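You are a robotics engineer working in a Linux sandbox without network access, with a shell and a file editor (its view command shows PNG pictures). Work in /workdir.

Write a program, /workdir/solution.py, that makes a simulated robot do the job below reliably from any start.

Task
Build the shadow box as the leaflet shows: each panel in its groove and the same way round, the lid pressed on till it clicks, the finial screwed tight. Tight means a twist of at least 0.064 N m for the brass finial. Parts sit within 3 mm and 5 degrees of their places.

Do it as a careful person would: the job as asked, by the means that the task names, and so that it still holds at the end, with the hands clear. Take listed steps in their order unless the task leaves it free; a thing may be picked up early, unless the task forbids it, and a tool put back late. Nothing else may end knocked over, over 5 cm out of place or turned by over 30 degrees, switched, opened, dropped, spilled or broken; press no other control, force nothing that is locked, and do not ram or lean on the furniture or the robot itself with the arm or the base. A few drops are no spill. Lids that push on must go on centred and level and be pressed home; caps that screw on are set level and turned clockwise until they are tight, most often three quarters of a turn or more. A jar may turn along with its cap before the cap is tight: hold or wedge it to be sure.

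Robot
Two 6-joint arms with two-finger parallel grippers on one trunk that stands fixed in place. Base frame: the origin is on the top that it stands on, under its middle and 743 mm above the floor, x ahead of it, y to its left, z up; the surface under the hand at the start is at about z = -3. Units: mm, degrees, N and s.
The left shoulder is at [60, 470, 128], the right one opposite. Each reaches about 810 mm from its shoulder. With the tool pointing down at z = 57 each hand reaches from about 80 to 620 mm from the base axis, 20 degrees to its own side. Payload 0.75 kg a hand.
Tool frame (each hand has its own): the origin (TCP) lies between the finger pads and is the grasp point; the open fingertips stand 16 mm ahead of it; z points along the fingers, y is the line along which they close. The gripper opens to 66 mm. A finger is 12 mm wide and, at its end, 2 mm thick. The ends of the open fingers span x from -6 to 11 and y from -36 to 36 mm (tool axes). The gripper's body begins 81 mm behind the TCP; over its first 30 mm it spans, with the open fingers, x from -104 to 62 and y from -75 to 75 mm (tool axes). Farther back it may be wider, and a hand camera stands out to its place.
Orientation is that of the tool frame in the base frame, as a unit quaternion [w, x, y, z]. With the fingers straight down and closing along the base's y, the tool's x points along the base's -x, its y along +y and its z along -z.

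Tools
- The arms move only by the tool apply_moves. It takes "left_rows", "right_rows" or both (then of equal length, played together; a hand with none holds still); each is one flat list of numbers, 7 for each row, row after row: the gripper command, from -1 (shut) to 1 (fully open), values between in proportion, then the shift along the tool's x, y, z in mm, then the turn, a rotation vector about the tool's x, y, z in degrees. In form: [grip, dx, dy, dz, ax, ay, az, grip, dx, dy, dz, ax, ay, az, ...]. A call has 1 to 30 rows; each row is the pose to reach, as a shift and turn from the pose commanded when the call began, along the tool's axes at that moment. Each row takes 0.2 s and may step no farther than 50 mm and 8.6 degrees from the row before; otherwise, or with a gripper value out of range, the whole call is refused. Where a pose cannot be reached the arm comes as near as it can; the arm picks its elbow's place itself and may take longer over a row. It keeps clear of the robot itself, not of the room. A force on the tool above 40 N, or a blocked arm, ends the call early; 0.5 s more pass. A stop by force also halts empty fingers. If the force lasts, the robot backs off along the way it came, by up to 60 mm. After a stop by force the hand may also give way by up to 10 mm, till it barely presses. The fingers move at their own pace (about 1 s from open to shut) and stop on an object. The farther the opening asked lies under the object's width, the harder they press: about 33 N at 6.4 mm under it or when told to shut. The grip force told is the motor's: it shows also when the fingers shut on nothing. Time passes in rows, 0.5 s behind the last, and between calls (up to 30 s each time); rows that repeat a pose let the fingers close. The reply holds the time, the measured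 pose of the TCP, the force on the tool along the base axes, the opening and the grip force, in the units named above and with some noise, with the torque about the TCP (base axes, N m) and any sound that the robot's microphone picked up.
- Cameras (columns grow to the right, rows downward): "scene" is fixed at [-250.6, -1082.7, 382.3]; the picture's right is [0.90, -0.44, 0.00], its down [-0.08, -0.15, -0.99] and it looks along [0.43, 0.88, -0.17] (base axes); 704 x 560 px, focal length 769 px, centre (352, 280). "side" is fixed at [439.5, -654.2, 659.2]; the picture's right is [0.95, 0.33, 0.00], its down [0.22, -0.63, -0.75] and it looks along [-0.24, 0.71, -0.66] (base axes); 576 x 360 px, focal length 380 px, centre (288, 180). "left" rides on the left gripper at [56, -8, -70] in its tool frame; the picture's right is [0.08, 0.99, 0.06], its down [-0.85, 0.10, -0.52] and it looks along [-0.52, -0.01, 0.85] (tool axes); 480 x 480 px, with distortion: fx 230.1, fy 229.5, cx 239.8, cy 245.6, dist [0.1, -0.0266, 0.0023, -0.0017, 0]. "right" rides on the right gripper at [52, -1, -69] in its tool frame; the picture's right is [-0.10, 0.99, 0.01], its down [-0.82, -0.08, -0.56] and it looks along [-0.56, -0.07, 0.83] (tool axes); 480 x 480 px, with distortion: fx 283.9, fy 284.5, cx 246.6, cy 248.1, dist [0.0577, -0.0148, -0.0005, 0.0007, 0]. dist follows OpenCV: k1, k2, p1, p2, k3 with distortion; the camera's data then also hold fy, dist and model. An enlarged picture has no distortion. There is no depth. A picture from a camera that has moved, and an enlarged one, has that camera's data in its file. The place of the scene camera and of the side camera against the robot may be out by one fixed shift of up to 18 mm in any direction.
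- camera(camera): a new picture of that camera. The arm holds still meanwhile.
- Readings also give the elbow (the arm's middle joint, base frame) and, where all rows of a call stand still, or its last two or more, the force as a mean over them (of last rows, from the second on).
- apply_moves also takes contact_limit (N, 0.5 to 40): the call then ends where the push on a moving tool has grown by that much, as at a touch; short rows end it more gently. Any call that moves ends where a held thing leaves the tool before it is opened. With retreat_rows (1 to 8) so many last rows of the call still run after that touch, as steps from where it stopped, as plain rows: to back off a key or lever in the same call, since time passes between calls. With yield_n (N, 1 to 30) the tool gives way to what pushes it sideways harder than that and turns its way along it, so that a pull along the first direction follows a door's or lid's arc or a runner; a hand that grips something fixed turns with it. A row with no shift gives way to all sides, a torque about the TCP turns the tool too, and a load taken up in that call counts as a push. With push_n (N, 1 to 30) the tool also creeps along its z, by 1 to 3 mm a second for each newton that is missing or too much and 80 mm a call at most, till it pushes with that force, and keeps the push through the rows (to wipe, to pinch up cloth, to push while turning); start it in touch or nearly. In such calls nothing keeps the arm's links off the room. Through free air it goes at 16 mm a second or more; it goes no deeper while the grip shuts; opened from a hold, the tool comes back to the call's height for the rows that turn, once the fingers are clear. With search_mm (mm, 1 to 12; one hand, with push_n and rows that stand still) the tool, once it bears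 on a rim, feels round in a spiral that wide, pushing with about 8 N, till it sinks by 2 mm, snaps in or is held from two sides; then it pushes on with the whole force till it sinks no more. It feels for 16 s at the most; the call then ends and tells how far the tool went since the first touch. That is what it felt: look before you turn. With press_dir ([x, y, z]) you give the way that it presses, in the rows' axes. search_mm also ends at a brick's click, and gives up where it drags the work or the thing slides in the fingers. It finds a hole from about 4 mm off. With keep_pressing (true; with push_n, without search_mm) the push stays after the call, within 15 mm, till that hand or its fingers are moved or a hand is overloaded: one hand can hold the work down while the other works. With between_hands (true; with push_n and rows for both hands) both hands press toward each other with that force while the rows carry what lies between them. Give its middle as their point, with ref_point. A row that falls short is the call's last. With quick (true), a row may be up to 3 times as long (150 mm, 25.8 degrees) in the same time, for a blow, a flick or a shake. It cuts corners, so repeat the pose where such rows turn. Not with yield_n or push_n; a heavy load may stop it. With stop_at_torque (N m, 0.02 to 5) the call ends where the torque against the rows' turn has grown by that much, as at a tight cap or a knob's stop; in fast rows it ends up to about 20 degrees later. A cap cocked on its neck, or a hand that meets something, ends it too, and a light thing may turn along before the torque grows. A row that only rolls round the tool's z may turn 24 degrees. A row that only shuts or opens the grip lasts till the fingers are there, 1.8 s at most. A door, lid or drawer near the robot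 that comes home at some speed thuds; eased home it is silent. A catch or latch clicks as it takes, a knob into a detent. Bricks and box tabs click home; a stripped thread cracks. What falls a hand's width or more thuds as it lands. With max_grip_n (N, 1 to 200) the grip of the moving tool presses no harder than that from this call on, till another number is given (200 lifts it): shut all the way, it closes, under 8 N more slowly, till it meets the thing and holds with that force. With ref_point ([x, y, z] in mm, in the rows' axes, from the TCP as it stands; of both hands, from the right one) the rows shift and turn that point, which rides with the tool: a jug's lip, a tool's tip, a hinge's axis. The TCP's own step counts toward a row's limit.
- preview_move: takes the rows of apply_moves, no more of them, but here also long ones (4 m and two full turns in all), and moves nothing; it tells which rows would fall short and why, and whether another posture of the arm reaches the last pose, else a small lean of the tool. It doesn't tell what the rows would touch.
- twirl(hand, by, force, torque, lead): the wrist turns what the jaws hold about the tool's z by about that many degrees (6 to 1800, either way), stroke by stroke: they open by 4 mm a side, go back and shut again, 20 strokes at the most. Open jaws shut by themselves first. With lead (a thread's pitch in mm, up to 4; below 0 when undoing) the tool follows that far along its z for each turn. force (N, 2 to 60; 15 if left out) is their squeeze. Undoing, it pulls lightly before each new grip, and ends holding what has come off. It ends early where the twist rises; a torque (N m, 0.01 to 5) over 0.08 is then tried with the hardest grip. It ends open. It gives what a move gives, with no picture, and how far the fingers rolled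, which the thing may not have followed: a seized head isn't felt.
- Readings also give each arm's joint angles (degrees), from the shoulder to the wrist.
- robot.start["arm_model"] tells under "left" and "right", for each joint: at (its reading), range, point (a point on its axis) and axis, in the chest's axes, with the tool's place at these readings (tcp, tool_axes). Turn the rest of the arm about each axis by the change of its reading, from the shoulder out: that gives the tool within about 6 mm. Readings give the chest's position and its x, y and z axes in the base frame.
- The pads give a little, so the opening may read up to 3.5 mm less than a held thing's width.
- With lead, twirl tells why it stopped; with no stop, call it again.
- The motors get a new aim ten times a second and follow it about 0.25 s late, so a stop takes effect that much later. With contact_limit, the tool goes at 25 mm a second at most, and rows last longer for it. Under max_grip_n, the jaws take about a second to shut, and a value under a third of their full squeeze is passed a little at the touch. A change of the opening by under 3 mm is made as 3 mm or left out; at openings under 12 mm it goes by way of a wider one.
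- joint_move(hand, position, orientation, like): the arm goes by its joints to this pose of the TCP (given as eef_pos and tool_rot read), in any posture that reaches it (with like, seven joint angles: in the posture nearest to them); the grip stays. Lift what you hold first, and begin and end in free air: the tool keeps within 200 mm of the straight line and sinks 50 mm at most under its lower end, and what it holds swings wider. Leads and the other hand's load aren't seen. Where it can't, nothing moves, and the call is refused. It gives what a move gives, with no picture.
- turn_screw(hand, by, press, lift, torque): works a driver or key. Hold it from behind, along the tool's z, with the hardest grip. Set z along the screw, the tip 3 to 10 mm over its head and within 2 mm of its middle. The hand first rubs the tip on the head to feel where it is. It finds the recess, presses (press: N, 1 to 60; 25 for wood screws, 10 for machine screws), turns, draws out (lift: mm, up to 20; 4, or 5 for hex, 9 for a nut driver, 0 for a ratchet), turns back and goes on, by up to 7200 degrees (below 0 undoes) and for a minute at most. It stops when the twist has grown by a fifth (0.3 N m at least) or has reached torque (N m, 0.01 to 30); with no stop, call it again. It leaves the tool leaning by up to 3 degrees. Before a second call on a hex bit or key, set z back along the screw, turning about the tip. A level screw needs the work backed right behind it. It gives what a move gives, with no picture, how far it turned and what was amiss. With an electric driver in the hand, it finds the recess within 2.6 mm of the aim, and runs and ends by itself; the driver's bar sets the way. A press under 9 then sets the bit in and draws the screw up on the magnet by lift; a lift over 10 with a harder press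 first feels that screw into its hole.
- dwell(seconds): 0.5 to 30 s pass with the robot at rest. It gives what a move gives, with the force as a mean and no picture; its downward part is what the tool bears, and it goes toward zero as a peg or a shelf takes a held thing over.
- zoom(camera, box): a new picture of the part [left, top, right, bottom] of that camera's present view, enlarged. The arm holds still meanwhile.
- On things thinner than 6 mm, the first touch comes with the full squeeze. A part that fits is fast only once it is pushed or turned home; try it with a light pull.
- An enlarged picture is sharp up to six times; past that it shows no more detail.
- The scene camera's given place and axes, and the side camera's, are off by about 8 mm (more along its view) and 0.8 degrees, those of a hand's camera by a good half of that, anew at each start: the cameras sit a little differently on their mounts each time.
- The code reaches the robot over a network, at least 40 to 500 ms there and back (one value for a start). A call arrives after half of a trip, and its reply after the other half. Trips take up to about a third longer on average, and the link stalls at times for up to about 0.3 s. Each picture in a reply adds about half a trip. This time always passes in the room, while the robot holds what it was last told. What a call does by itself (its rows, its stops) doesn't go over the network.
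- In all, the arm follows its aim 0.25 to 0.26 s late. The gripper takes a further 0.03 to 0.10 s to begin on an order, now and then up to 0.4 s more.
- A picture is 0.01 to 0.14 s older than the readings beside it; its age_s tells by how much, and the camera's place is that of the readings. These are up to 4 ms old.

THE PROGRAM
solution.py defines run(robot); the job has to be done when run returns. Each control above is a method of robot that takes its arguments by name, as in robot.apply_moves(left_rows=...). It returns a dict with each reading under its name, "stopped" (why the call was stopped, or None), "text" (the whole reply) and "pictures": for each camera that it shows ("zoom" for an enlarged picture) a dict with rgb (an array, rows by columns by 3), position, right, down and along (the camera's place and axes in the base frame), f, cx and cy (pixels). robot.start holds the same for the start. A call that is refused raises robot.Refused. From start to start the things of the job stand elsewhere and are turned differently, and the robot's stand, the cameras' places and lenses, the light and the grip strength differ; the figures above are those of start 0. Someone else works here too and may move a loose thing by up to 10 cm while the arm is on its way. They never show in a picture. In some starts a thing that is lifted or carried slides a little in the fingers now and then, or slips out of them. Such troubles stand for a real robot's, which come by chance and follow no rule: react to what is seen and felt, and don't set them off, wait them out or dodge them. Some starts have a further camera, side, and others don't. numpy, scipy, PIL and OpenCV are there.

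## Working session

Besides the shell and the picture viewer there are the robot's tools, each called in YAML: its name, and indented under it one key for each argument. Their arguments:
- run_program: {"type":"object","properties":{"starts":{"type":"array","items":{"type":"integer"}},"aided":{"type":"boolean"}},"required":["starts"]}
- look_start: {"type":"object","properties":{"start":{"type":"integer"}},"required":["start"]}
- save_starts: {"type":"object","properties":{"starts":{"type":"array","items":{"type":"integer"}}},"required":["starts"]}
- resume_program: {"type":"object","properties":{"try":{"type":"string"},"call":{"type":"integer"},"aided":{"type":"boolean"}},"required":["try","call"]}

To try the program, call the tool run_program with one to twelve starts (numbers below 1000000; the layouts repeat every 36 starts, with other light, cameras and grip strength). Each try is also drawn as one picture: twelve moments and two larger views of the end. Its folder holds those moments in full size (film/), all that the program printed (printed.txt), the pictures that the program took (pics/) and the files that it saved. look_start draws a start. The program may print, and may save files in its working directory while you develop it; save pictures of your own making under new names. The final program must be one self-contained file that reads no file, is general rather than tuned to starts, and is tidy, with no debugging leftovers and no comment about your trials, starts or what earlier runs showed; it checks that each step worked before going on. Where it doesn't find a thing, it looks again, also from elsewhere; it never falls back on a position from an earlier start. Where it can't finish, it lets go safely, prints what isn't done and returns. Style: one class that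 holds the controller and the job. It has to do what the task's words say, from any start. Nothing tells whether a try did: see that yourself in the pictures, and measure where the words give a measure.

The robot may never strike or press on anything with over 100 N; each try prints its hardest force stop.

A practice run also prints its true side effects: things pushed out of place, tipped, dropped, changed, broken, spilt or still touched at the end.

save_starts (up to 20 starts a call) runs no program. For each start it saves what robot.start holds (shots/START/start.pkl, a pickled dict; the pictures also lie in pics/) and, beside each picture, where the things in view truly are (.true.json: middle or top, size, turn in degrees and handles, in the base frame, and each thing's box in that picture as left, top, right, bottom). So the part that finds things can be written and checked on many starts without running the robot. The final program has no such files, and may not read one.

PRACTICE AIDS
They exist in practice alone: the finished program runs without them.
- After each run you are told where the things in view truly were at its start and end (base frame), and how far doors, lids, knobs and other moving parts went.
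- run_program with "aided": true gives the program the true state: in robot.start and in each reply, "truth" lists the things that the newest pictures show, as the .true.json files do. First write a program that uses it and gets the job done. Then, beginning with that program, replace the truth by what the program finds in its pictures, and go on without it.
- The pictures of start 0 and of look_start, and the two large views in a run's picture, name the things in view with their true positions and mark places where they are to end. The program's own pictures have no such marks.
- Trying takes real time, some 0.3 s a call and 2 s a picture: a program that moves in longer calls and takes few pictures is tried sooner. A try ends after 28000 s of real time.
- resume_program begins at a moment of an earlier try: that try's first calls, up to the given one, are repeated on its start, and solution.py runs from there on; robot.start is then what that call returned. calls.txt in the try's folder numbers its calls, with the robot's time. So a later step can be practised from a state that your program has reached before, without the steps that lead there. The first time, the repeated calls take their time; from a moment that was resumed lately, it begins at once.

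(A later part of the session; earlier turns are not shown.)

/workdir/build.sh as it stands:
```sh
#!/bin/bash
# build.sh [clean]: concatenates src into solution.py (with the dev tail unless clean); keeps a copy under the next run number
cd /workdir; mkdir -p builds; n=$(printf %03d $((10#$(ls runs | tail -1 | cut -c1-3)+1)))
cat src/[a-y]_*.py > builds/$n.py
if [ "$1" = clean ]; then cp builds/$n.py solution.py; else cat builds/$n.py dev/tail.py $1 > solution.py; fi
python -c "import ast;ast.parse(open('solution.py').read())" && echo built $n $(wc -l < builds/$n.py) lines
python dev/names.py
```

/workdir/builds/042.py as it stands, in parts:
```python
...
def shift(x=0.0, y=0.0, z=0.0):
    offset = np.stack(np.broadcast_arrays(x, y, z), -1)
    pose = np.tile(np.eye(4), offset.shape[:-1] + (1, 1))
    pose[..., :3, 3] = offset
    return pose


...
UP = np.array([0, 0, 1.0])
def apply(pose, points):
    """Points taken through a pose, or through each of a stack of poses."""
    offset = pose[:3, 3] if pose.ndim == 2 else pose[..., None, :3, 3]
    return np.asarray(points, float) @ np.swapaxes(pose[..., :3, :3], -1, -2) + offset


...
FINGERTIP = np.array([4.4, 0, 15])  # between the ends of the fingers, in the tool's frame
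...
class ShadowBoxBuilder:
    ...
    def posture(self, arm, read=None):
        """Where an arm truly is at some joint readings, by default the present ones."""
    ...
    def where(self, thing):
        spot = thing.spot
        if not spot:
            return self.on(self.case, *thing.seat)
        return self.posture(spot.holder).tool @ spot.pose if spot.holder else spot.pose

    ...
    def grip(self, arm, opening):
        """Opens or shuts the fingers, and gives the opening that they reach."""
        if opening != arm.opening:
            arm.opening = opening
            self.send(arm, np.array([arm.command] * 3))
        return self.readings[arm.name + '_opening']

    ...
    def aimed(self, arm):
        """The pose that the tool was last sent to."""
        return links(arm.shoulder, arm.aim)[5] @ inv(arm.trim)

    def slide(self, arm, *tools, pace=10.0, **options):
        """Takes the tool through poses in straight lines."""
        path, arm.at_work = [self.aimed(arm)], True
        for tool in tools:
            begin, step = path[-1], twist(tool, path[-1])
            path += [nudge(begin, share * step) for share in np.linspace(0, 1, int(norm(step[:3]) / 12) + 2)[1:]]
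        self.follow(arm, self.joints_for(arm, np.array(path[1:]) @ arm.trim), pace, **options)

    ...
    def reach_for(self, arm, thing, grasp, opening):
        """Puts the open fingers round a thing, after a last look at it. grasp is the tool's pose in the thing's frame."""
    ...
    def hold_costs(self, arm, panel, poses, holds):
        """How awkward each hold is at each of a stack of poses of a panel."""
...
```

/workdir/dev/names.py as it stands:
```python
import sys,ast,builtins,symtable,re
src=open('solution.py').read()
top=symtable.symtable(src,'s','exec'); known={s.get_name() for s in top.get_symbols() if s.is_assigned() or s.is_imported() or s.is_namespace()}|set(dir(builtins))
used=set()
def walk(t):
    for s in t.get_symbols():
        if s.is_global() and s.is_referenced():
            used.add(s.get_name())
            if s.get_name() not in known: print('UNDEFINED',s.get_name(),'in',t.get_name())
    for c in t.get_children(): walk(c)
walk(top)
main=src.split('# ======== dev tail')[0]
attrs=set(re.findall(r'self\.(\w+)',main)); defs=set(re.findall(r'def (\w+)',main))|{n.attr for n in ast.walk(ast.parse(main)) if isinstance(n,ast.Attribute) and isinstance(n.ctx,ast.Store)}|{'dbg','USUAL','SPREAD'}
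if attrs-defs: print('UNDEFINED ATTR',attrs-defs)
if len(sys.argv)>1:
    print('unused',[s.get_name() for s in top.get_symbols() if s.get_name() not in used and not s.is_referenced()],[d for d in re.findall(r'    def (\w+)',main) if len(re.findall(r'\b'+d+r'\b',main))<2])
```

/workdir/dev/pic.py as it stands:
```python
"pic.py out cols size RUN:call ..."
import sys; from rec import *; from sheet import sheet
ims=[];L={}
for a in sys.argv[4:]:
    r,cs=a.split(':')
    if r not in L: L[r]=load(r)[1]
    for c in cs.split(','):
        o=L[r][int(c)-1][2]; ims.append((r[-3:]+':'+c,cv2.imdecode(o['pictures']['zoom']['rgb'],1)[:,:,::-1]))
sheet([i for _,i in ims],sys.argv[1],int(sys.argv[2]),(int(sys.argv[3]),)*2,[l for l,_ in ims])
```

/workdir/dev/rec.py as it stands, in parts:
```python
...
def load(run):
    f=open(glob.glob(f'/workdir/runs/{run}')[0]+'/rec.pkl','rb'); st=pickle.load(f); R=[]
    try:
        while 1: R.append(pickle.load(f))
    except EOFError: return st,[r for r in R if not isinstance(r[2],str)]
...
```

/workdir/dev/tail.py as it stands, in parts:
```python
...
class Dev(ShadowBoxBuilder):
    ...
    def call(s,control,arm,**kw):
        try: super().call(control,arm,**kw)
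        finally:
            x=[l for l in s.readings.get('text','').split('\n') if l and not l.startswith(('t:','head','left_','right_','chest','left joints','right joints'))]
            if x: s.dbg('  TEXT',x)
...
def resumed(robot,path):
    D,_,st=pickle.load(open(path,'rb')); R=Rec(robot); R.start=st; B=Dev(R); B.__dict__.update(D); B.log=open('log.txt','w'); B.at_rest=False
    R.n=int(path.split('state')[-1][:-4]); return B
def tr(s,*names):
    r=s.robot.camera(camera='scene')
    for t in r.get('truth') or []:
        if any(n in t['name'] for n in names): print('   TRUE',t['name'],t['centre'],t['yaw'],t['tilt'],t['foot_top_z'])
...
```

run_program:
  starts: [168,169,170,171,172,173,174,175,176,177,178,179]
  aided: true

```text
start 168: the program ran to its end; ended at 831 s after 335 calls; force stops 0; side effects: none; picture: runs/042_start168/film.png
truly, at the start (base frame, mm): grooved case middle [276.0, -17.0, 52.0], turned -87.0 degrees; sky panel middle [326.0, -300.0, 49.0], turned 80.0 degrees; hills panel middle [399.0, 212.0, 49.0], turned -102.0 degrees; village panel middle [289.0, -294.0, 49.0], turned 81.0 degrees; forest panel middle [445.0, 203.0, 49.0], turned 78.0 degrees; stag panel middle [352.0, 222.0, 49.0], turned -102.0 degrees; clear pane middle [251.0, -287.0, 49.0], turned -100.0 degrees; gabled lid middle [152.0, -272.0, 38.0], turned -131.0 degrees; brass finial middle [242.0, 340.0, 7.0], turned -10.0 degrees; slotted board middle [375.0, 217.0, 5.0], turned -102.0 degrees; shadow box leaflet middle [525.0, -96.0, 130.0], turned -104.0 degrees; panel board middle [246.0, -287.0, 5.0], turned -100.0 degrees
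truly, at the end (base frame, mm): grooved case middle [181.0, -7.0, 52.0], turned 0.0 degrees; sky panel middle [352.0, -114.0, -1.0], turned 166.0 degrees; hills panel middle [399.0, 212.0, 49.0], turned -102.0 degrees; village panel middle [287.0, -294.0, 49.0], turned 80.0 degrees; forest panel middle [445.0, 203.0, 49.0], turned 78.0 degrees; stag panel middle [352.0, 222.0, 49.0], turned -102.0 degrees; clear pane middle [250.0, -288.0, 49.0], turned -100.0 degrees; gabled lid middle [150.0, -272.0, 38.0], turned -132.0 degrees; brass finial middle [242.0, 340.0, 7.0], turned -10.0 degrees; panel board middle [245.0, -287.0, 5.0], turned -100.0 degrees; slotted board middle [375.0, 217.0, 5.0], turned -102.0 degrees; shadow box leaflet middle [525.0, -96.0, 130.0], turned -104.0 degrees
fit the sky panel: there is no hold on the sky panel
fit the sky panel: there is no hold on the sky panel
fit the sky panel: there is no hold on the sky panel
fit the sky panel: there is no hold on the sky panel
fit the sky panel: there is no hold on the sky panel
Not done: fit the sky panel, fit the hills panel, fit the village panel, fit the forest panel, fit the stag panel, fit the clear pane, press the lid on, check the lid, set the finial on, screw the finial tight, check the finial

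start 169: the program ran to its end; ended at 1039 s after 435 calls; force stops 0; side effects: none; picture: runs/042_start169/film.png
truly, at the start (base frame, mm): grooved case middle [278.0, 66.0, 56.0], turned 37.0 degrees; sky panel middle [383.0, -227.0, 53.0], turned 67.0 degrees; hills panel middle [306.0, -194.0, 53.0], turned 67.0 degrees; village panel middle [421.0, 304.0, 53.0], turned 90.0 degrees; forest panel middle [345.0, -211.0, 53.0], turned 67.0 degrees; stag panel middle [317.0, 303.0, 53.0], turned 91.0 degrees; clear pane middle [369.0, 303.0, 53.0], turned 91.0 degrees; gabled lid middle [175.0, -235.0, 37.0], turned 43.0 degrees; brass finial middle [171.0, 351.0, 7.0], turned 60.0 degrees; slotted board middle [343.0, 303.0, 5.0], turned -90.0 degrees; panel board middle [302.0, -192.0, 5.0], turned -113.0 degrees; shadow box leaflet middle [558.0, 15.0, 129.0], turned -92.0 degrees
truly, at the end (base frame, mm): grooved case middle [178.0, 1.0, 56.0], turned -180.0 degrees; sky panel middle [178.0, -28.0, 63.0], turned -180.0 degrees; hills panel middle [274.0, -181.0, 36.0], turned 76.0 degrees; village panel middle [421.0, 304.0, 53.0], turned 91.0 degrees; forest panel middle [343.0, -212.0, 53.0], turned 67.0 degrees; stag panel middle [320.0, 304.0, 53.0], turned 91.0 degrees; clear pane middle [265.0, 199.0, 14.0], turned 124.0 degrees; gabled lid middle [173.0, -235.0, 37.0], turned 43.0 degrees; brass finial middle [171.0, 351.0, 7.0], turned 60.0 degrees; slotted board middle [343.0, 303.0, 5.0], turned -89.0 degrees; panel board middle [300.0, -193.0, 5.0], turned -113.0 degrees
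bring the case within reach: the case is not where it was put
fit the sky panel: the sky panel did not enter its groove
fit the hills panel: the hills panel is not where it should be
fit the hills panel: the hills panel is not where it should be
fit the hills panel: the hills panel is not where it should be
fit the hills panel: the hills panel is not where it should be
fit the hills panel: stopped in row 19 (left hand): the held thing left the tool; the commanded pose is now the measured one
Not done: fit the hills panel, fit the village panel, fit the forest panel, fit the stag panel, fit the clear pane, press the lid on, check the lid, set the finial on, screw the finial tight, check the finial

start 170: the program ran to its end; ended at 1364 s after 541 calls; force stops 0; side effects: none; picture: runs/042_start170/film.png
truly, at the start (base frame, mm): grooved case middle [198.0, -26.0, 51.0], turned 165.0 degrees; sky panel middle [130.0, 216.0, 48.0], turned -77.0 degrees; hills panel middle [203.0, 233.0, 48.0], turned -77.0 degrees; village panel middle [151.0, -219.0, 48.0], turned -106.0 degrees; forest panel middle [240.0, -245.0, 48.0], turned -106.0 degrees; stag panel middle [166.0, 224.0, 48.0], turned -77.0 degrees; clear pane middle [196.0, -232.0, 48.0], turned -106.0 degrees; gabled lid middle [263.0, 240.0, 38.0], turned -82.0 degrees; brass finial middle [61.0, 272.0, 8.0], turned 41.0 degrees; shadow box leaflet middle [459.0, 62.0, 131.0], turned -78.0 degrees; slotted board middle [218.0, -239.0, 6.0], turned 74.0 degrees; panel board middle [207.0, 234.0, 6.0], turned 103.0 degrees
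truly, at the end (base frame, mm): grooved case middle [197.0, 0.0, 51.0], turned 0.0 degrees; sky panel middle [197.0, 26.0, 57.0], turned 0.0 degrees; hills panel middle [236.0, -81.0, 7.0], turned 4.0 degrees; village panel middle [151.0, -219.0, 48.0], turned -106.0 degrees; forest panel middle [240.0, -245.0, 48.0], turned -106.0 degrees; stag panel middle [166.0, 227.0, 48.0], turned -77.0 degrees; clear pane middle [196.0, -232.0, 48.0], turned -106.0 degrees; gabled lid middle [262.0, 242.0, 38.0], turned -82.0 degrees; brass finial middle [61.0, 272.0, 8.0], turned 41.0 degrees; slotted board middle [218.0, -239.0, 6.0], turned 74.0 degrees; panel board middle [206.0, 236.0, 6.0], turned 102.0 degrees; shadow box leaflet middle [459.0, 62.0, 131.0], turned -78.0 degrees
fit the hills panel: the hills panel is not between the fingers
fit the hills panel: the hills panel is no longer where it was
fit the hills panel: the hills panel is no longer where it was
fit the hills panel: the hills panel is not between the fingers
fit the hills panel: the hills panel is not between the fingers
Not done: fit the hills panel, fit the village panel, fit the forest panel, fit the stag panel, fit the clear pane, press the lid on, check the lid, set the finial on, screw the finial tight, check the finial

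start 171: the program ran to its end; ended at 1237 s after 480 calls; force stops 0; side effects: shadow pane is still touched; picture: runs/042_start171/film.png
truly, at the start (base frame, mm): grooved case middle [242.0, 0.0, 49.0], turned -90.0 degrees; sky panel middle [292.0, 249.0, 46.0], turned 101.0 degrees; hills panel middle [213.0, 233.0, 46.0], turned 101.0 degrees; village panel middle [311.0, -249.0, 46.0], turned 85.0 degrees; forest panel middle [252.0, 241.0, 46.0], turned 101.0 degrees; stag panel middle [211.0, -241.0, 46.0], turned 85.0 degrees; clear pane middle [261.0, -245.0, 46.0], turned 85.0 degrees; gabled lid middle [119.0, -216.0, 32.0], turned -58.0 degrees; brass finial middle [167.0, 348.0, 2.0], turned 45.0 degrees; two-hook tree half middle [246.0, -694.0, 95.0], turned -150.0 degrees; four-hook tree half middle [265.0, -767.0, 89.0], turned -150.0 degrees; slotted board middle [236.0, -243.0, 0.0], turned -95.0 degrees; tree board middle [259.0, -727.0, -1.0], turned -150.0 degrees; shadow box leaflet middle [480.0, -84.0, 124.0], turned -92.0 degrees; panel board middle [208.0, 232.0, 0.0], turned -79.0 degrees
truly, at the end (base frame, mm): grooved case middle [199.0, 7.0, 49.0], turned 1.0 degrees; sky panel middle [198.0, 35.0, 55.0], turned 1.0 degrees; hills panel middle [159.0, 225.0, 9.0], turned 98.0 degrees; village panel middle [311.0, -249.0, 46.0], turned 85.0 degrees; forest panel middle [251.0, 243.0, 46.0], turned 101.0 degrees; stag panel middle [211.0, -241.0, 46.0], turned 85.0 degrees; clear pane middle [231.0, -285.0, 278.0], turned 1.0 degrees; gabled lid middle [118.0, -216.0, 32.0], turned -58.0 degrees; brass finial middle [167.0, 348.0, 2.0], turned 45.0 degrees; slotted board middle [236.0, -243.0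, 0.0], turned -95.0 degrees; panel board middle [207.0, 234.0, 0.0], turned -79.0 degrees; shadow box leaflet middle [480.0, -84.0, 124.0], turned -92.0 degrees
fit the hills panel: the hills panel is not where it should be
fit the hills panel: the hills panel does not show in the fingers
fit the hills panel: out of reach for the right arm
fit the hills panel: out of reach for the right arm
fit the hills panel: the hills panel does not show in the fingers
clear the hands: out of reach for the right arm
clear the hands: out of reach for the right arm
clear the hands: out of reach for the right arm
clear the hands: out of reach for the right arm
clear the hands: out of reach for the right arm
clear the hands: out of reach for the right arm
Not done: fit the hills panel, fit the village panel, fit the forest panel, fit the stag panel, fit the clear pane, press the lid on, check the lid, set the finial on, screw the finial tight, check the finial

start 172: the program ran to its end; ended at 2574 s after 1114 calls; force stops 0; side effects: shadow forest is still touched; picture: runs/042_start172/film.png
truly, at the start (base frame, mm): grooved case middle [210.0, 29.0, 49.0], turned 179.0 degrees; sky panel middle [335.0, 319.0, 46.0], turned 97.0 degrees; hills panel middle [255.0, 309.0, 46.0], turned 97.0 degrees; village panel middle [244.0, -241.0, 46.0], turned 88.0 degrees; forest panel middle [295.0, 314.0, 46.0], turned 97.0 degrees; stag panel middle [143.0, -237.0, 46.0], turned 88.0 degrees; clear pane middle [193.0, -239.0, 46.0], turned 88.0 degrees; gabled lid middle [175.0, 296.0, 35.0], turned -81.0 degrees; brass finial middle [90.0, 316.0, 2.0], turned 30.0 degrees; four-hook tree half middle [298.0, -769.0, 90.0], turned -92.0 degrees; two-hook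 tree half middle [220.0, -746.0, 96.0], turned -92.0 degrees; panel board middle [250.0, 308.0, 0.0], turned -83.0 degrees; tree board middle [260.0, -753.0, -1.0], turned -92.0 degrees; slotted board middle [168.0, -238.0, 0.0], turned -92.0 degrees; shadow box leaflet middle [446.0, -101.0, 124.0], turned -99.0 degrees
truly, at the end (base frame, mm): grooved case middle [198.0, 3.0, 49.0], turned 0.0 degrees; sky panel middle [198.0, 31.0, 56.0], turned 1.0 degrees; hills panel middle [198.0, 20.0, 56.0], turned 1.0 degrees; village panel middle [198.0, 9.0, 56.0], turned 1.0 degrees; forest panel middle [241.0, -290.0, 263.0], turned 0.0 degrees; stag panel middle [143.0, -237.0, 46.0], turned 88.0 degrees; clear pane middle [193.0, -239.0, 46.0], turned 88.0 degrees; gabled lid middle [173.0, 297.0, 35.0], turned -80.0 degrees; brass finial middle [90.0, 316.0, 2.0], turned 30.0 degrees; panel board middle [247.0, 310.0, 0.0], turned -82.0 degrees; slotted board middle [168.0, -238.0, 0.0], turned -92.0 degrees; shadow box leaflet middle [446.0, -101.0, 124.0], turned -99.0 degrees
fit the sky panel: stopped in row 8 (left hand): the held thing left the tool; the commanded pose is now the measured one
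fit the sky panel: out of reach for the left arm
fit the village panel: the village panel is not between the fingers
fit the forest panel: stopped in row 10 (left hand): the held thing left the tool; the commanded pose is now the measured one
fit the forest panel: the forest panel did not enter its groove
fit the forest panel: the forest panel did not enter its groove
fit the forest panel: the forest panel did not enter its groove
fit the forest panel: the forest panel did not enter its groove
clear the hands: out of reach for the right arm
clear the hands: out of reach for the right arm
clear the hands: out of reach for the right arm
clear the hands: out of reach for the right arm
clear the hands: out of reach for the right arm
clear the hands: out of reach for the right arm
Not done: fit the forest panel, fit the stag panel, fit the clear pane, press the lid on, check the lid, set the finial on, screw the finial tight, check the finial

start 173: the program ran to its end; ended at 3607 s after 1373 calls; force stops 0; side effects: none; picture: runs/042_start173/film.png
truly, at the start (base frame, mm): grooved case middle [295.0, 73.0, 55.0], turned 159.0 degrees; sky panel middle [231.0, -285.0, 52.0], turned 57.0 degrees; hills panel middle [344.0, 252.0, 52.0], turned -105.0 degrees; village panel middle [264.0, 274.0, 52.0], turned 75.0 degrees; forest panel middle [188.0, -257.0, 52.0], turned -123.0 degrees; stag panel middle [304.0, 263.0, 52.0], turned -106.0 degrees; clear pane middle [145.0, -229.0, 52.0], turned -123.0 degrees; gabled lid middle [406.0, 234.0, 40.0], turned -105.0 degrees; brass finial middle [202.0, 299.0, 6.0], turned -162.0 degrees; shadow box leaflet middle [543.0, -92.0, 129.0], turned -106.0 degrees; panel board middle [349.0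, 250.0, 5.0], turned 75.0 degrees; slotted board middle [210.0, -271.0, 5.0], turned 57.0 degrees
truly, at the end (base frame, mm): grooved case middle [165.0, -13.0, 55.0], turned -179.0 degrees; sky panel middle [166.0, -42.0, 62.0], turned -179.0 degrees; hills panel middle [166.0, -30.0, 62.0], turned -179.0 degrees; village panel middle [165.0, -19.0, 62.0], turned -179.0 degrees; forest panel middle [165.0, -8.0, 62.0], turned -179.0 degrees; stag panel middle [165.0, 4.0, 62.0], turned -179.0 degrees; clear pane middle [207.0, 133.0, 7.0], turned 69.0 degrees; gabled lid middle [407.0, 235.0, 40.0], turned -106.0 degrees; brass finial middle [202.0, 299.0, 6.0], turned -162.0 degrees; slotted board middle [210.0, -272.0, 5.0], turned 57.0 degrees; panel board middle [349.0, 251.0, 5.0], turned 75.0 degrees; shadow box leaflet middle [543.0, -92.0, 129.0], turned -106.0 degrees
fit the hills panel: the hills panel is not where it should be
fit the hills panel: stopped in row 4 (right hand): the held thing left the tool; the commanded pose is now the measured one
fit the stag panel: stopped in row 14 (left hand): the held thing left the tool; the commanded pose is now the measured one
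fit the stag panel: out of reach for the left arm
fit the stag panel: the stag panel is no longer where it was
fit the clear pane: the clear pane is not between the fingers
fit the clear pane: there is no hold on the clear pane
fit the clear pane: the clear pane is not between the fingers
fit the clear pane: there is no hold on the clear pane
fit the clear pane: there is no hold on the clear pane
Not done: fit the clear pane, press the lid on, check the lid, set the finial on, screw the finial tight, check the finial

start 174: the program ran to its end; ended at 1145 s after 471 calls; force stops 0; side effects: none; picture: runs/042_start174/film.png
truly, at the start (base frame, mm): grooved case middle [269.0, 58.0, 52.0], turned 158.0 degrees; sky panel middle [289.0, -293.0, 49.0], turned 80.0 degrees; hills panel middle [215.0, -280.0, 49.0], turned 80.0 degrees; village panel middle [382.0, 231.0, 49.0], turned 81.0 degrees; forest panel middle [252.0, -286.0, 49.0], turned 80.0 degrees; stag panel middle [290.0, 245.0, 49.0], turned 81.0 degrees; clear pane middle [336.0, 238.0, 49.0], turned 81.0 degrees; gabled lid middle [158.0, -269.0, 38.0], turned 80.0 degrees; brass finial middle [169.0, 327.0, 8.0], turned 137.0 degrees; shadow box leaflet middle [499.0, -75.0, 131.0], turned -102.0 degrees; slotted board middle [313.0, 242.0, 6.0], turned -99.0 degrees; panel board middle [211.0, -279.0, 6.0], turned -100.0 degrees
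truly, at the end (base frame, mm): grooved case middle [198.0, -1.0, 52.0], turned 179.0 degrees; sky panel middle [276.0, -95.0, 6.0], turned -158.0 degrees; hills panel middle [215.0, -280.0, 49.0], turned 79.0 degrees; village panel middle [382.0, 231.0, 49.0], turned 81.0 degrees; forest panel middle [251.0, -287.0, 49.0], turned 79.0 degrees; stag panel middle [290.0, 245.0, 49.0], turned 81.0 degrees; clear pane middle [336.0, 238.0, 49.0], turned 81.0 degrees; gabled lid middle [157.0, -269.0, 38.0], turned 79.0 degrees; brass finial middle [169.0, 327.0, 8.0], turned 137.0 degrees; panel board middle [210.0, -279.0, 6.0], turned -101.0 degrees; slotted board middle [313.0, 242.0, 6.0], turned -99.0 degrees; shadow box leaflet middle [499.0, -75.0, 131.0], turned -102.0 degrees
fit the sky panel: the sky panel is not between the fingers
fit the sky panel: the sky panel is not between the fingers
fit the sky panel: the sky panel is not between the fingers
fit the sky panel: the sky panel is not between the fingers
fit the sky panel: the sky panel is not between the fingers
Not done: fit the sky panel, fit the hills panel, fit the village panel, fit the forest panel, fit the stag panel, fit the clear pane, press the lid on, check the lid, set the finial on, screw the finial tight, check the finial

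start 175: the program ran to its end; ended at 853 s after 362 calls; force stops 0; side effects: shadow sky is still touched; picture: runs/042_start175/film.png
truly, at the start (base frame, mm): grooved case middle [289.0, 42.0, 53.0], turned -89.0 degrees; sky panel middle [396.0, -225.0, 50.0], turned 97.0 degrees; hills panel middle [316.0, -235.0, 50.0], turned 97.0 degrees; village panel middle [252.0, 256.0, 50.0], turned 106.0 degrees; forest panel middle [356.0, -230.0, 50.0], turned 97.0 degrees; stag panel middle [350.0, 285.0, 50.0], turned 106.0 degrees; clear pane middle [301.0, 270.0, 50.0], turned 106.0 degrees; gabled lid middle [205.0, -291.0, 35.0], turned -100.0 degrees; brass finial middle [90.0, 249.0, 4.0], turned 128.0 degrees; shadow box leaflet middle [547.0, -2.0, 127.0], turned -82.0 degrees; slotted board middle [277.0, 263.0, 3.0], turned -74.0 degrees; panel board middle [311.0, -236.0, 3.0], turned -83.0 degrees
truly, at the end (base frame, mm): grooved case middle [199.0, 0.0, 53.0], turned 180.0 degrees; sky panel middle [241.0, 290.0, 273.0], turned 180.0 degrees; hills panel middle [316.0, -235.0, 50.0], turned 97.0 degrees; village panel middle [252.0, 256.0, 50.0], turned 106.0 degrees; forest panel middle [356.0, -230.0, 50.0], turned 97.0 degrees; stag panel middle [350.0, 285.0, 50.0], turned 106.0 degrees; clear pane middle [301.0, 270.0, 50.0], turned 106.0 degrees; gabled lid middle [205.0, -291.0, 35.0], turned -100.0 degrees; brass finial middle [90.0, 249.0, 4.0], turned 128.0 degrees; slotted board middle [277.0, 263.0, 3.0], turned -74.0 degrees; panel board middle [311.0, -236.0, 3.0], turned -83.0 degrees
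fit the sky panel: out of reach for the left arm
fit the sky panel: out of reach for the left arm
fit the sky panel: out of reach for the left arm
fit the sky panel: out of reach for the left arm
fit the sky panel: out of reach for the left arm
clear the hands: out of reach for the left arm
clear the hands: out of reach for the left arm
clear the hands: out of reach for the left arm
clear the hands: out of reach for the left arm
clear the hands: out of reach for the left arm
clear the hands: out of reach for the left arm
Not done: fit the sky panel, fit the hills panel, fit the village panel, fit the forest panel, fit the stag panel, fit the clear pane, press the lid on, check the lid, set the finial on, screw the finial tight, check the finial

start 176: the program ran to its end; ended at 2544 s after 1189 calls; force stops 0; side effects: none; picture: runs/042_start176/film.png
truly, at the start (base frame, mm): grooved case middle [347.0, 71.0, 50.0], turned 35.0 degrees; sky panel middle [352.0, 345.0, 46.0], turned -79.0 degrees; hills panel middle [303.0, 336.0, 47.0], turned 100.0 degrees; village panel middle [438.0, -180.0, 46.0], turned 93.0 degrees; forest panel middle [398.0, -182.0, 46.0], turned 93.0 degrees; stag panel middle [401.0, 354.0, 47.0], turned 100.0 degrees; clear pane middle [478.0, -178.0, 46.0], turned -87.0 degrees; gabled lid middle [272.0, -240.0, 27.0], turned -71.0 degrees; brass finial middle [170.0, 324.0, 3.0], turned -159.0 degrees; slotted board middle [327.0, 340.0, 1.0], turned -80.0 degrees; panel board middle [393.0, -182.0, 1.0], turned -87.0 degrees; shadow box leaflet middle [610.0, -2.0, 125.0], turned -87.0 degrees
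truly, at the end (base frame, mm): grooved case middle [192.0, 13.0, 50.0], turned -1.0 degrees; sky panel middle [193.0, 41.0, 56.0], turned -1.0 degrees; hills panel middle [192.0, 29.0, 56.0], turned -1.0 degrees; village panel middle [192.0, 19.0, 56.0], turned -1.0 degrees; forest panel middle [192.0, 8.0, 56.0], turned -1.0 degrees; stag panel middle [192.0, -3.0, 56.0], turned -1.0 degrees; clear pane middle [191.0, -15.0, 56.0], turned 179.0 degrees; gabled lid middle [192.0, 13.0, 126.0], turned 179.0 degrees; brass finial middle [192.0, 13.0, 160.0], turned 108.0 degrees; slotted board middle [317.0, 342.0, 1.0], turned -79.0 degrees; panel board middle [393.0, -178.0, 1.0], turned -86.0 degrees
fit the sky panel: the sky panel did not enter its groove
The shadow box is built.

start 177: the program ran to its end; ended at 849 s after 397 calls; force stops 0; side effects: none; picture: runs/042_start177/film.png
truly, at the start (base frame, mm): grooved case middle [257.0, 3.0, 47.0], turned -82.0 degrees; sky panel middle [359.0, 247.0, 44.0], turned -102.0 degrees; hills panel middle [173.0, -233.0, 44.0], turned 68.0 degrees; village panel middle [405.0, 236.0, 44.0], turned 78.0 degrees; forest panel middle [313.0, 257.0, 44.0], turned -102.0 degrees; stag panel middle [208.0, -246.0, 44.0], turned -111.0 degrees; clear pane middle [243.0, -260.0, 44.0], turned -111.0 degrees; gabled lid middle [41.0, -275.0, 28.0], turned -107.0 degrees; brass finial middle [175.0, 332.0, 3.0], turned -35.0 degrees; slotted board middle [336.0, 252.0, 1.0], turned -102.0 degrees; shadow box leaflet middle [489.0, -27.0, 126.0], turned -103.0 degrees; panel board middle [169.0, -231.0, 1.0], turned -112.0 degrees
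truly, at the end (base frame, mm): grooved case middle [203.0, -3.0, 47.0], turned 0.0 degrees; sky panel middle [336.0, -33.0, 1.0], turned 80.0 degrees; hills panel middle [173.0, -233.0, 44.0], turned 68.0 degrees; village panel middle [401.0, 239.0, 44.0], turned 78.0 degrees; forest panel middle [309.0, 259.0, 44.0], turned -102.0 degrees; stag panel middle [208.0, -246.0, 44.0], turned -111.0 degrees; clear pane middle [243.0, -260.0, 44.0], turned -111.0 degrees; gabled lid middle [41.0, -275.0, 28.0], turned -107.0 degrees; brass finial middle [175.0, 332.0, 3.0], turned -35.0 degrees; slotted board middle [332.0, 254.0, 1.0], turned -102.0 degrees; panel board middle [169.0, -231.0, 1.0], turned -112.0 degrees; shadow box leaflet middle [489.0, -27.0, 126.0], turned -103.0 degrees
fit the sky panel: stopped in row 6 (left hand): the held thing left the tool; the commanded pose is now the measured one
fit the sky panel: stopped in row 4 (left hand): the held thing left the tool; the commanded pose is now the measured one
fit the sky panel: the sky panel is not between the fingers
fit the sky panel: the sky panel is not between the fingers
fit the sky panel: the sky panel is not between the fingers
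Not done: fit the sky panel, fit the hills panel, fit the village panel, fit the forest panel, fit the stag panel, fit the clear pane, press the lid on, check the lid, set the finial on, screw the finial tight, check the finial

start 178: the program ran to its end; ended at 2280 s after 946 calls; force stops 0; side effects: none; picture: runs/042_start178/film.png
truly, at the start (base frame, mm): grooved case middle [246.0, 11.0, 57.0], turned 126.0 degrees; sky panel middle [274.0, -297.0, 53.0], turned 69.0 degrees; hills panel middle [250.0, 248.0, 53.0], turned 77.0 degrees; village panel middle [347.0, 226.0, 53.0], turned 78.0 degrees; forest panel middle [237.0, -283.0, 53.0], turned 69.0 degrees; stag panel middle [200.0, -269.0, 53.0], turned 69.0 degrees; clear pane middle [298.0, 237.0, 53.0], turned 78.0 degrees; gabled lid middle [87.0, -197.0, 39.0], turned 122.0 degrees; brass finial middle [208.0, 322.0, 25.0], turned -111.0 degrees; shadow box leaflet middle [472.0, -47.0, 133.0], turned -100.0 degrees; slotted board middle [274.0, 242.0, 8.0], turned -102.0 degrees; panel board middle [196.0, -267.0, 8.0], turned -111.0 degrees
truly, at the end (base frame, mm): grooved case middle [191.0, 0.0, 57.0], turned 179.0 degrees; sky panel middle [191.0, -27.0, 63.0], turned 179.0 degrees; hills panel middle [191.0, -16.0, 63.0], turned 179.0 degrees; village panel middle [191.0, -6.0, 63.0], turned 179.0 degrees; forest panel middle [191.0, 5.0, 63.0], turned 180.0 degrees; stag panel middle [192.0, 16.0, 63.0], turned 179.0 degrees; clear pane middle [310.0, 81.0, 9.0], turned 167.0 degrees; gabled lid middle [86.0, -198.0, 39.0], turned 121.0 degrees; brass finial middle [206.0, 322.0, 25.0], turned -111.0 degrees; panel board middle [194.0, -270.0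, 8.0], turned -112.0 degrees; slotted board middle [273.0, 244.0, 8.0], turned -102.0 degrees; shadow box leaflet middle [474.0, -48.0, 133.0], turned -100.0 degrees
fit the clear pane: the clear pane is not between the fingers
fit the clear pane: the clear pane is not between the fingers
fit the clear pane: the clear pane is not between the fingers
fit the clear pane: the clear pane is not between the fingers
fit the clear pane: the clear pane is not between the fingers
Not done: fit the clear pane, press the lid on, check the lid, set the finial on, screw the finial tight, check the finial

start 179: the program ran to its end; ended at 1863 s after 898 calls; force stops 3, the hardest at 81 N; side effects: none; picture: runs/042_start179/film.png
truly, at the start (base frame, mm): grooved case middle [211.0, 83.0, 52.0], turned 165.0 degrees; sky panel middle [192.0, -277.0, 49.0], turned 68.0 degrees; hills panel middle [122.0, -248.0, 49.0], turned 68.0 degrees; village panel middle [235.0, 235.0, 49.0], turned 75.0 degrees; forest panel middle [157.0, -263.0, 49.0], turned 68.0 degrees; stag panel middle [327.0, 211.0, 49.0], turned 75.0 degrees; clear pane middle [281.0, 223.0, 49.0], turned 75.0 degrees; gabled lid middle [52.0, -207.0, 38.0], turned -105.0 degrees; brass finial middle [131.0, 299.0, 8.0], turned -156.0 degrees; shadow box leaflet middle [444.0, -74.0, 131.0], turned -104.0 degrees; slotted board middle [258.0, 229.0, 6.0], turned -105.0 degrees; panel board middle [117.0, -247.0, 6.0], turned -112.0 degrees
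truly, at the end (base frame, mm): grooved case middle [204.0, -1.0, 52.0], turned -180.0 degrees; sky panel middle [169.0, -269.0, 58.0], turned 68.0 degrees; hills panel middle [122.0, -249.0, 49.0], turned 68.0 degrees; village panel middle [235.0, 235.0, 49.0], turned 75.0 degrees; forest panel middle [154.0, -263.0, 49.0], turned 68.0 degrees; stag panel middle [327.0, 211.0, 49.0], turned 75.0 degrees; clear pane middle [281.0, 223.0, 49.0], turned 75.0 degrees; gabled lid middle [52.0, -207.0, 38.0], turned -105.0 degrees; brass finial middle [131.0, 299.0, 8.0], turned -156.0 degrees; slotted board middle [258.0, 229.0, 6.0], turned -105.0 degrees; panel board middle [117.0, -247.0, 6.0], turned -112.0 degrees; shadow box leaflet middle [444.0, -74.0, 131.0], turned -104.0 degrees
fit the sky panel: stopped in row 9 (right hand): the arm was blocked (hand on something outside); the commanded pose is now the measured one
fit the sky panel: stopped in row 7 (right hand): the force on the tool passed its limit at 81 N (the readings are from after the stop); the commanded pose is now the measured one
fit the sky panel: stopped in row 14 (right hand): the arm was blocked (hand on something outside); the commanded pose is now the measured one
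fit the sky panel: stopped in row 11 (right hand): the force on the tool passed its limit at 40 N (the readings are from after the stop); the commanded pose is now the measured one
fit the sky panel: stopped in row 5 (right hand): the force on the tool passed its limit at 57 N (the readings are from after the stop); the commanded pose is now the measured one
Not done: fit the sky panel, fit the hills panel, fit the village panel, fit the forest panel, fit the stag panel, fit the clear pane, press the lid on, check the lid, set the finial on, screw the finial tight, check the finial
```

```bash
cd /workdir; ./lg 042_start179 DROP 42 'see|> (clear|find|recover|fit)|MISS' | cut -c1-160; ./lg 042_start175 DROP 22 'see|> (clear|find|recover|fit)|MISS'
```

```text
== 042_start179
[142] DROP sky panel [191 -278.1 100.9] 0.00
[142] FAIL take_panel dev drop
[142] FAIL fit_panel dev drop
[185] located False true [154.0, -263.0, 49.0] 4
[196] located False true [154.0, -263.0, 49.0] 4
[213] located False true [154.0, -263.0, 49.0] 4
[224] located False true [154.0, -263.0, 49.0] 4
[241] TEXT ['stops so far: 1', 'stopped in row 9 (right hand): the arm was blocked (hand on something outside); the commanded pose is now the measured one']
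[241] FAIL find stopped in row 9 (right hand): the arm was blocked (hand on something outside); the commanded pose is now the measured one
[241] FAIL find_panels stopped in row 9 (right hand): the arm was blocked (hand on something outside); the commanded pose is now the measured one
[241] FAIL recover stopped in row 9 (right hand): the arm was blocked (hand on something outside); the commanded pose is now the measured one
[242] TEXT ['stops so far: 1']
[243] TEXT ['stops so far: 1']
[244] TEXT ['stops so far: 1']
[247] TEXT ['stops so far: 1']
[248] TEXT ['stops so far: 1']
[251] TEXT ['stops so far: 1']
[252] TEXT ['stops so far: 1']
[255] TEXT ['stops so far: 1']
[256] TEXT ['stops so far: 1']
[257] TEXT ['stops so far: 1']
[260] TEXT ['stops so far: 1']
[261] TEXT ['stops so far: 1']
[264] TEXT ['stops so far: 1']
[267] TEXT ['stops so far: 1']
[270] TEXT ['stops so far: 1']
[271] TEXT ['stops so far: 1']
[274] TEXT ['stops so far: 1']
[277] TEXT ['stops so far: 1']
[278] TEXT ['stops so far: 1']
[280] located False true [154.0, -263.0, 49.0] 4
[281] TEXT ['stops so far: 1']
[282] TEXT ['stops so far: 1']
[285] TEXT ['stops so far: 1']
[288] TEXT ['stops so far: 1']
[289] TEXT ['stops so far: 1']
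[291] located False true [154.0, -263.0, 49.0] 4
[292] TEXT ['stops so far: 1']
[295] TEXT ['stops so far: 1']
[296] TEXT ['stops so far: 1']
[299] TEXT ['stops so far: 1']
[302] TEXT ['stops so far: 1']
== 042_start175
[146] DROP sky panel [396.3 -226.2 112.6] 0.00
[146] FAIL take_panel dev drop
[146] FAIL fit_panel dev drop
[189] located [427.8 -231.4 7.9] 76.83 true [428.0, -231.0, 10.0] 103
[190] > take_panel sky panel
[190] hold right 61.51 [65.1 0 -50.8] 90.00 -45 24
[199] approach [-1.1 -0.6 1.4 0.3] [0.3 -0.8 1.4 -0.1] [-0.2 -0.9 0.2 -0.2] [0 -1.1 0.6 -0.2]
[202] grip 2.00
[203] > examine sky panel
[214] examine [244.3 279.1 241.1 243.6]
[216] > hand_over sky panel
[216] hand over -3.44 65.31 [0 0 -10.] [73 -14.3 117.4 19.2 15.6 -2.7] [-55.6 10.1 73 -32.8 91 47.8]
[226] approach [0.5 -1 -0.8 0.3] [0 -0.8 0.4 -0.1] [-0.2 -0.2 -0.1 -0.1] [1.3 0.6 3.3 -0.3]
[227] grip 2.00
[230] > examine sky panel
[241] examine [183.6 185.1 187.6 221.5]
[243] > hand_over sky panel
[243] hand over 75.08 25.61 [0 0 -91.6] [-67.6 6.7 87.2 24.4 20.1 -116.8] [22.9 27 96.2 103.8 110.5 -29.2]
[253] approach [-0.7 0.5 0.2 0.] [0 0 0.6 0.] [0.5 0.9 0.2 -0.1] [-0.6 -0.3 -0.1 -0.1]
[254] grip 2.00
[257] > examine sky panel
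[268] examine [220.3 215.3 218.9 251.4]
```

```bash
cd /workdir && sed -i "s/'left joints','right joints'/'left joints','right joints','stops so'/" dev/tail.py; ./lg 042_start179 DROP 16 '> (clear|recover|fit)|FAIL|see.* (case|left|right|vill|stag|clear)' | cut -c1-100; grep -c . runs/042_start179/log.txt; cat > v/j.py <<'E'
from rec import *
import numpy as np
R=load('042_start179')[1]
for i,(n,k,o) in enumerate(R):
    if o.get('stopped'): print(i+1,o['right_eef_pos'],o['right_joint angles'],o['right_elbow'],o['right_wrist_force'],'before',R[i-1][2].get('right_eef_pos') or R[i-2][2].get('right_eef_pos'))
E
./py v/j.py; ./py dev/pic.py v/a.png 4 330 042_start179:178,182,185,167 2>&1 | tail -1;  grep -n zoom runs/042_start179/calls.txt | sed -n '44,56p' | cut -c1-30 | tr '\n' ' '
```

```text
== 042_start179
[142] DROP sky panel [191 -278.1 100.9] 0.00
[151] > find_panels
[158] > find left board
[166] > find right board
[166] see 163 r sky panel 0.86 149 [-1.2 0.1 -0.5 -0.2 0 0.1] m 2.17
[166] see 166 r sky panel 0.71 181 [-1.9 1.7 3.2 -0.2 -0.1 -0.1] m 0.66
[166] see 163 r hills panel 0.95 307 [0.4 0.8 0.5 0 0.7 -0.] m 0.18
[166] see 166 r hills panel 0.97 305 [0.6 -0.8 -1.2 0.1 0 0.1] m 2.05
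[166] MISS 163 r forest panel 0.02 226 [0 0 0 0 0 0.]
[166] MISS 166 r forest panel 0.22 169 [0 0 0 0 0 0.]
[166] > find forest panel
[185] located False true [154.0, -263.0, 49.0] 4
[196] located False true [154.0, -263.0, 49.0] 4
[213] located False true [154.0, -263.0, 49.0] 4
[224] located False true [154.0, -263.0, 49.0] 4
[241] TEXT ['stops so far: 1', 'stopped in row 9 (right hand): the arm was blocked (hand on somethin
564
241 [394.7, -348.7, 316.0] [18.4, -1.6, 0.0, 75.1, 2.9, 101.5, 15.6] [108.8, -454.1, 430.2] [-1.3, 0.9, 0.8] before [369.6, -291.4, 308.4]
334 [398.9, -388.2, 265.5] [-3.3, 5.5, 0.0, 82.9, 32.0, 107.1, 89.9] [148.3, -474.9, 421.1] [-5.4, 0.1, 3.7] before [251.0, -394.0, 223.2]
610 [379.8, -401.6, 303.4] [7.1, -9.0, 0.0, 86.2, 8.2, 96.5, 27.1] [71.8, -469.0, 434.1] [-0.9, -0.4, -0.7] before [385.4, -388.6, 290.6]
756 [392.9, -364.8, 321.7] [14.5, -4.5, 0.0, 77.6, 5.4, 99.5, 14.3] [95.0, -461.1, 432.0] [-3.3, -1.8, -2.1] before [284.4, -264.9, 282.9]
896 [404.2, -390.1, 260.1] [-6.0, 3.9, 0.0, 87.3, 36.1, 102.3, 98.6] [139.9, -478.1, 423.2] [-1.8, 0.8, -0.4] before [336.1, -406.8, 232.8]
KeyError: 'zoom'
203:203 436.2 s zoom 206:206 440.1 s zoom 209:209 444.0 s zoom 213:213 453.6 s zoom 216:216 460.2 s zoom 220:220 467.7 s zoom 224:224 476.2 s zoom 228:228 487.3 s zoom 232:232 495.9 s zoom 235:235 500.6 s zoom 239:239 510.4 s zoom 246:246 525.5 s zoom 250:250 534.6 s zoom 
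```

```bash
cd /workdir && ./py dev/pic.py v/b.png 4 330 042_start179:163,166,185,239; ls runs/042_start179/film | head -20; ./py - <<'E'
import cv2,glob,numpy as np
a=cv2.imread('/workdir/v/b.png'); fs=sorted(glob.glob('/workdir/runs/042_start179/pics/000_*.png')); print(fs)
b=np.hstack([cv2.resize(i,(int(i.shape[1]*400/i.shape[0]),400)) for i in map(cv2.imread,fs)]); b=cv2.resize(b,(a.shape[1],int(400*a.shape[1]/b.shape[1])))
cv2.imwrite('/workdir/v/a.png',np.vstack([a,b]))
E
```

```text
00_0s.png
01_62s.png
02_104s.png
03_188s.png
04_309s.png
05_433s.png
06_673s.png
07_886s.png
08_1094s.png
09_1354s.png
10_1592s.png
11_1863s.png
['/workdir/runs/042_start179/pics/000_left.png', '/workdir/runs/042_start179/pics/000_right.png', '/workdir/runs/042_start179/pics/000_scene.png', '/workdir/runs/042_start179/pics/000_side.png']
```

View /workdir/v/a.png

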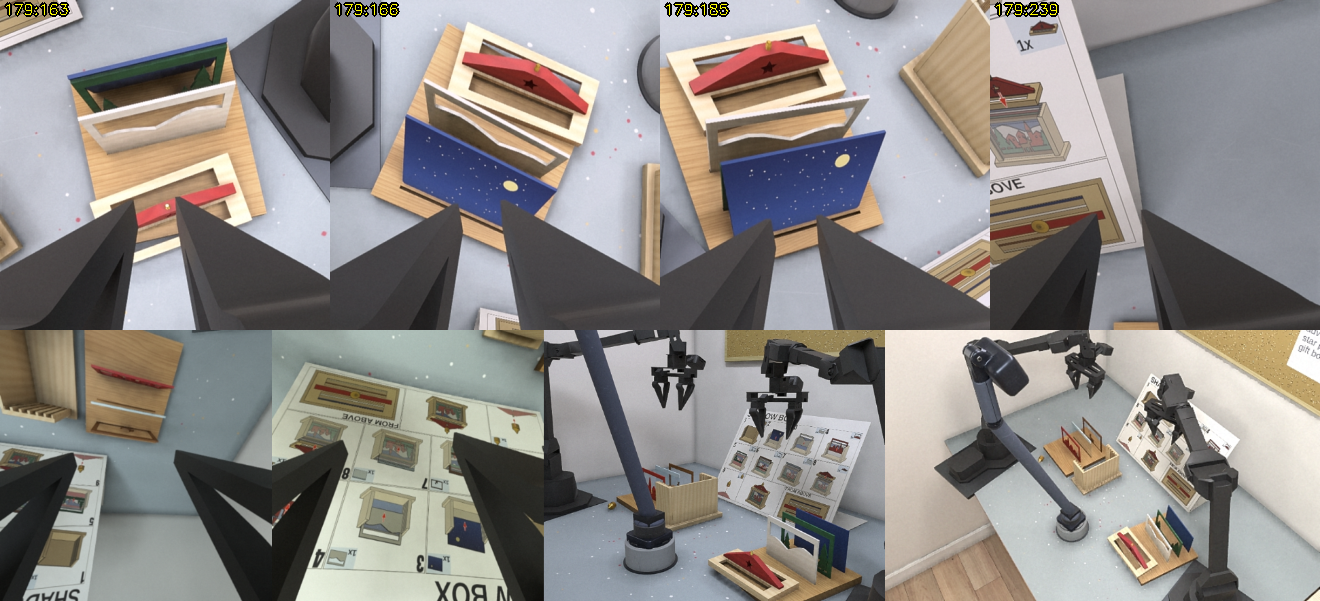

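```bash
cd /workdir; for s in 170 174 177 178; do echo == $s; grep -E "located|hold |grip|drag|FAIL take|rests|FAIL exam" runs/042_start$s/log.txt | tail -14 | tr -s ' ' | sed 's/ t[0-9]*\]/]/; s/ cpu.*//' | grep -v "not between" | cut -c1-120; done; grep -E "approach" runs/042_start174/log.txt | tail -3 | tr -s ' '
```

```text
== 170
[380] located [433.6 -81. 28.6] 24.31 true [236.0, -81.0, 7.0] 98
[382] hold right 12.71 [-19.4 0. -10. ] 12.00 0 10
[386] FAIL take_panel the hills panel is no longer where it was
[423] located [427.2 -71.7 57.1] 10.69 true [236.0, -81.0, 7.0] 98
[424] hold right 9.37 [ 0. 0. -10.] 0.00 0 24
[428] FAIL take_panel the hills panel is no longer where it was
[468] located [409.8 -85.5 45.7] 162.97 true [236.0, -81.0, 7.0] 98
[470] hold right 45.65 [-54.7 0. -85.5] 102.00 22 24
[482] grip 0.00
[523] located [439.7 -70.6 48. ] 89.70 true [236.0, -81.0, 7.0] 98
[525] hold right 27.95 [-54.7 0. -60.1] 90.00 0 24
[535] grip 0.00
== 174
[315] located [277.5 -91. 6. ] 81.86 true [275.0, -93.0, 6.0] 82
[316] hold right 78.73 [59.2 0. -7. ] 102.00 -45 24
[329] grip 0.00
[374] located [280.8 -90.2 6.2] 81.90 true [278.0, -93.0, 6.0] 82
[394] located [ 255.7 -285.1 48.7] 0.12 true [251.0, -287.0, 49.0] 0
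[396] hold right 75.39 [59.2 0. -7. ] 102.00 -45 24
[409] grip 0.00
[452] located [284.4 -89.2 5.7] 82.20 true [281.0, -91.0, 6.0] 82
[454] hold left 94.28 [-59.2 0. -7. ] 60.00 -45 24
[466] grip 0.00
== 177
[202] hold left 2.18 [ 0. 0. -10.] 0.00 0 24
[212] grip 1.80
[275] located [331.7 -16. -0.4] 81.62 true [335.0, -23.0, 1.0] 98
[276] hold left 103.07 [-59.9 0. -18.8] 78.00 -45 24
[288] grip 0.00
[325] located [331.9 -19.4 -0.6] 81.57 true [335.0, -27.0, 1.0] 98
[327] hold left 97.49 [-59.9 0. -7.1] 90.00 -45 24
[339] grip 0.00
[379] located [332.3 -22.7 -0.7] 81.81 true [335.0, -30.0, 1.0] 98
[380] hold left 92.51 [-59.9 0. -7.1] 90.00 -45 24
[392] grip 0.00
== 178
[810] located [298.5 86.5 11.4] 89.01 true [301.0, 86.0, 12.0] 92
[811] hold left 62.30 [-63.4 0. -34.7] 78.00 45 24
[823] grip 0.00
[866] rests [180 83 309] [-0.4 5.2 -2.2] [-65.1 17.9 63.9] [-12.3 7.7 -4.1]
[866] located [301.4 82.8 8. ] 97.00 true [304.0, 83.0, 9.0] 98
[867] hold left 128.94 [-63.4 0. -79.3] 78.00 45 24
[881] grip 0.00
[926] rests [180 180 252] [0.1 0.1 0.5] [-0.9 -0.9 71.1] [ 3.1 3.1 -1.8]
[926] located [199.9 -36.8 92.4] 0.00 true [310.0, 81.0, 9.0] 98
[928] hold right 6.88 [-20.8 0. -10. ] 12.00 0 24
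[939] grip 0.00
[326 t778] approach [-1.9 -1.4 1.1 0.2] [0.6 0.8 0.2 0.1] [-0.4 0. 0.5 0.1] [ 0.6 -0.2 0.1 -0.3]
[406 t982] approach [-1.2 -1.5 1.6 0.3] [ 0.7 0.3 -0.2 -0.2] [-0.4 0.4 -0.2 -0.2] [ 0.1 -0.1 0.3 -0.2]
[463 t1126] approach [ 0.1 2.3 2.8 -0.1] [ 0.1 0.6 0.7 -0.3] [ 0.6 0.3 0.3 -0.3] [-0.6 1. -0.8 0.1]
```

```bash
cd /workdir && ls runs/042_start174/state*.pkl runs/042_start168/state*.pkl runs/042_start177/state*.pkl| sed 's/.*start//' | tr '\n' ' '; ./py - <<'E'
import pickle
s=pickle.load(open('/workdir/shots/0/start.pkl','rb'))
m=s['arm_model']['left']; print([j['range'] for j in m['joints']] if 'joints' in m else m)
E
cat > dev/x.py <<'E'
def run(robot):
    s=resumed(robot,'/workdir/runs/042_start174/state316.pkl'); p=s.panels[0]
    holds=s.holds((0,.3,.6,.85),(0,12,30,55),(0,22,45,90),(6,10),(10,24))
    costs=np.vstack([s.hold_costs(a,p,s.where(p)[None],holds) for a in s.arms]); n,b=np.unravel_index(costs.argmin(),costs.shape)
    arm,h=s.arms[n],Record(**{k:v[b] for k,v in vars(holds).items()}); P=s.where(p)
    print(arm.name,apply(h.last,FINGERTIP),h.scoop,'table',s.table,'edge',apply(P@h.hinge,(0,0,140*s.scale)))
    def show(t): print(t,apply(s.posture(arm).tool,[(4.4,y*s.readings[arm.name+'_opening']/2,15) for y in (1,-1)]).ravel(),s.readings[arm.name+'_opening'],end=''); tr(s,'sky')
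    s.reach_for(arm,p,h.first,24); show('in')
    inward=-(P@h.hinge)[:3,2]*[1,1,0]
    for k in 4,4:
        s.slide(arm,shift(*inward*k-UP)@s.aimed(arm),pace=3); show('adv')
    s.grip(arm,0); show('shut')
    for k in 20,30,50:
        s.slide(arm,shift(*(inward*.2+UP)*k)@s.aimed(arm),pace=5); show('up')
E
./build.sh dev/x.py
```

```text
168/state106.pkl 168/state128.pkl 168/state144.pkl 168/state188.pkl 168/state226.pkl 168/state263.pkl 168/state298.pkl 168/state335.pkl 174/state106.pkl 174/state129.pkl 174/state145.pkl 174/state189.pkl 174/state202.pkl 174/state261.pkl 174/state273.pkl 174/state316.pkl 174/state329.pkl 174/state396.pkl 174/state409.pkl 174/state454.pkl 177/state103.pkl 177/state124.pkl 177/state137.pkl 177/state164.pkl 177/state176.pkl 177/state202.pkl 177/state230.pkl 177/state276.pkl 177/state288.pkl 177/state327.pkl 177/state339.pkl 177/state380.pkl {'at': [37.48, -4.29, 0.0, 83.8, -0.02, 101.73, 37.42], 'range': [[-175.0, 175.0], [-104.0, 70.0], [0.0, 0.0], [2.0, 178.0], [-175.0, 175.0], [-105.0, 126.0], [-175.0, 175.0]], 'point': [[60.0, 470.0, -48.0], [60.0, 470.0, 0.0], [60.0, 470.0, 0.0], [89.3, 447.5, 303.6], [245.4, 327.9, 340.1], [323.4, 268.0, 358.3], [321.7, 269.5, 253.6]], 'axis': [[0.0, 0.0, -1.0], [0.6084, 0.7936, 0.0], [0.0, 0.0, 0.0], [0.6084, 0.7936, 0.0], [-0.7803, 0.5982, -0.1821], [0.6084, 0.7937, 0.0004], [0.0169, -0.0135, 0.9998]], 'slides': [False, False, False, False, False, False, False], 'tcp': [320.1, 270.7, 158.6], 'tool_axes': [[-0.9999, -0.0001, 0.0161], [0.0001, 0.9999, 0.0135], [-0.0161, 0.0135, -0.9998]]}
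built 043 1924 lines
```

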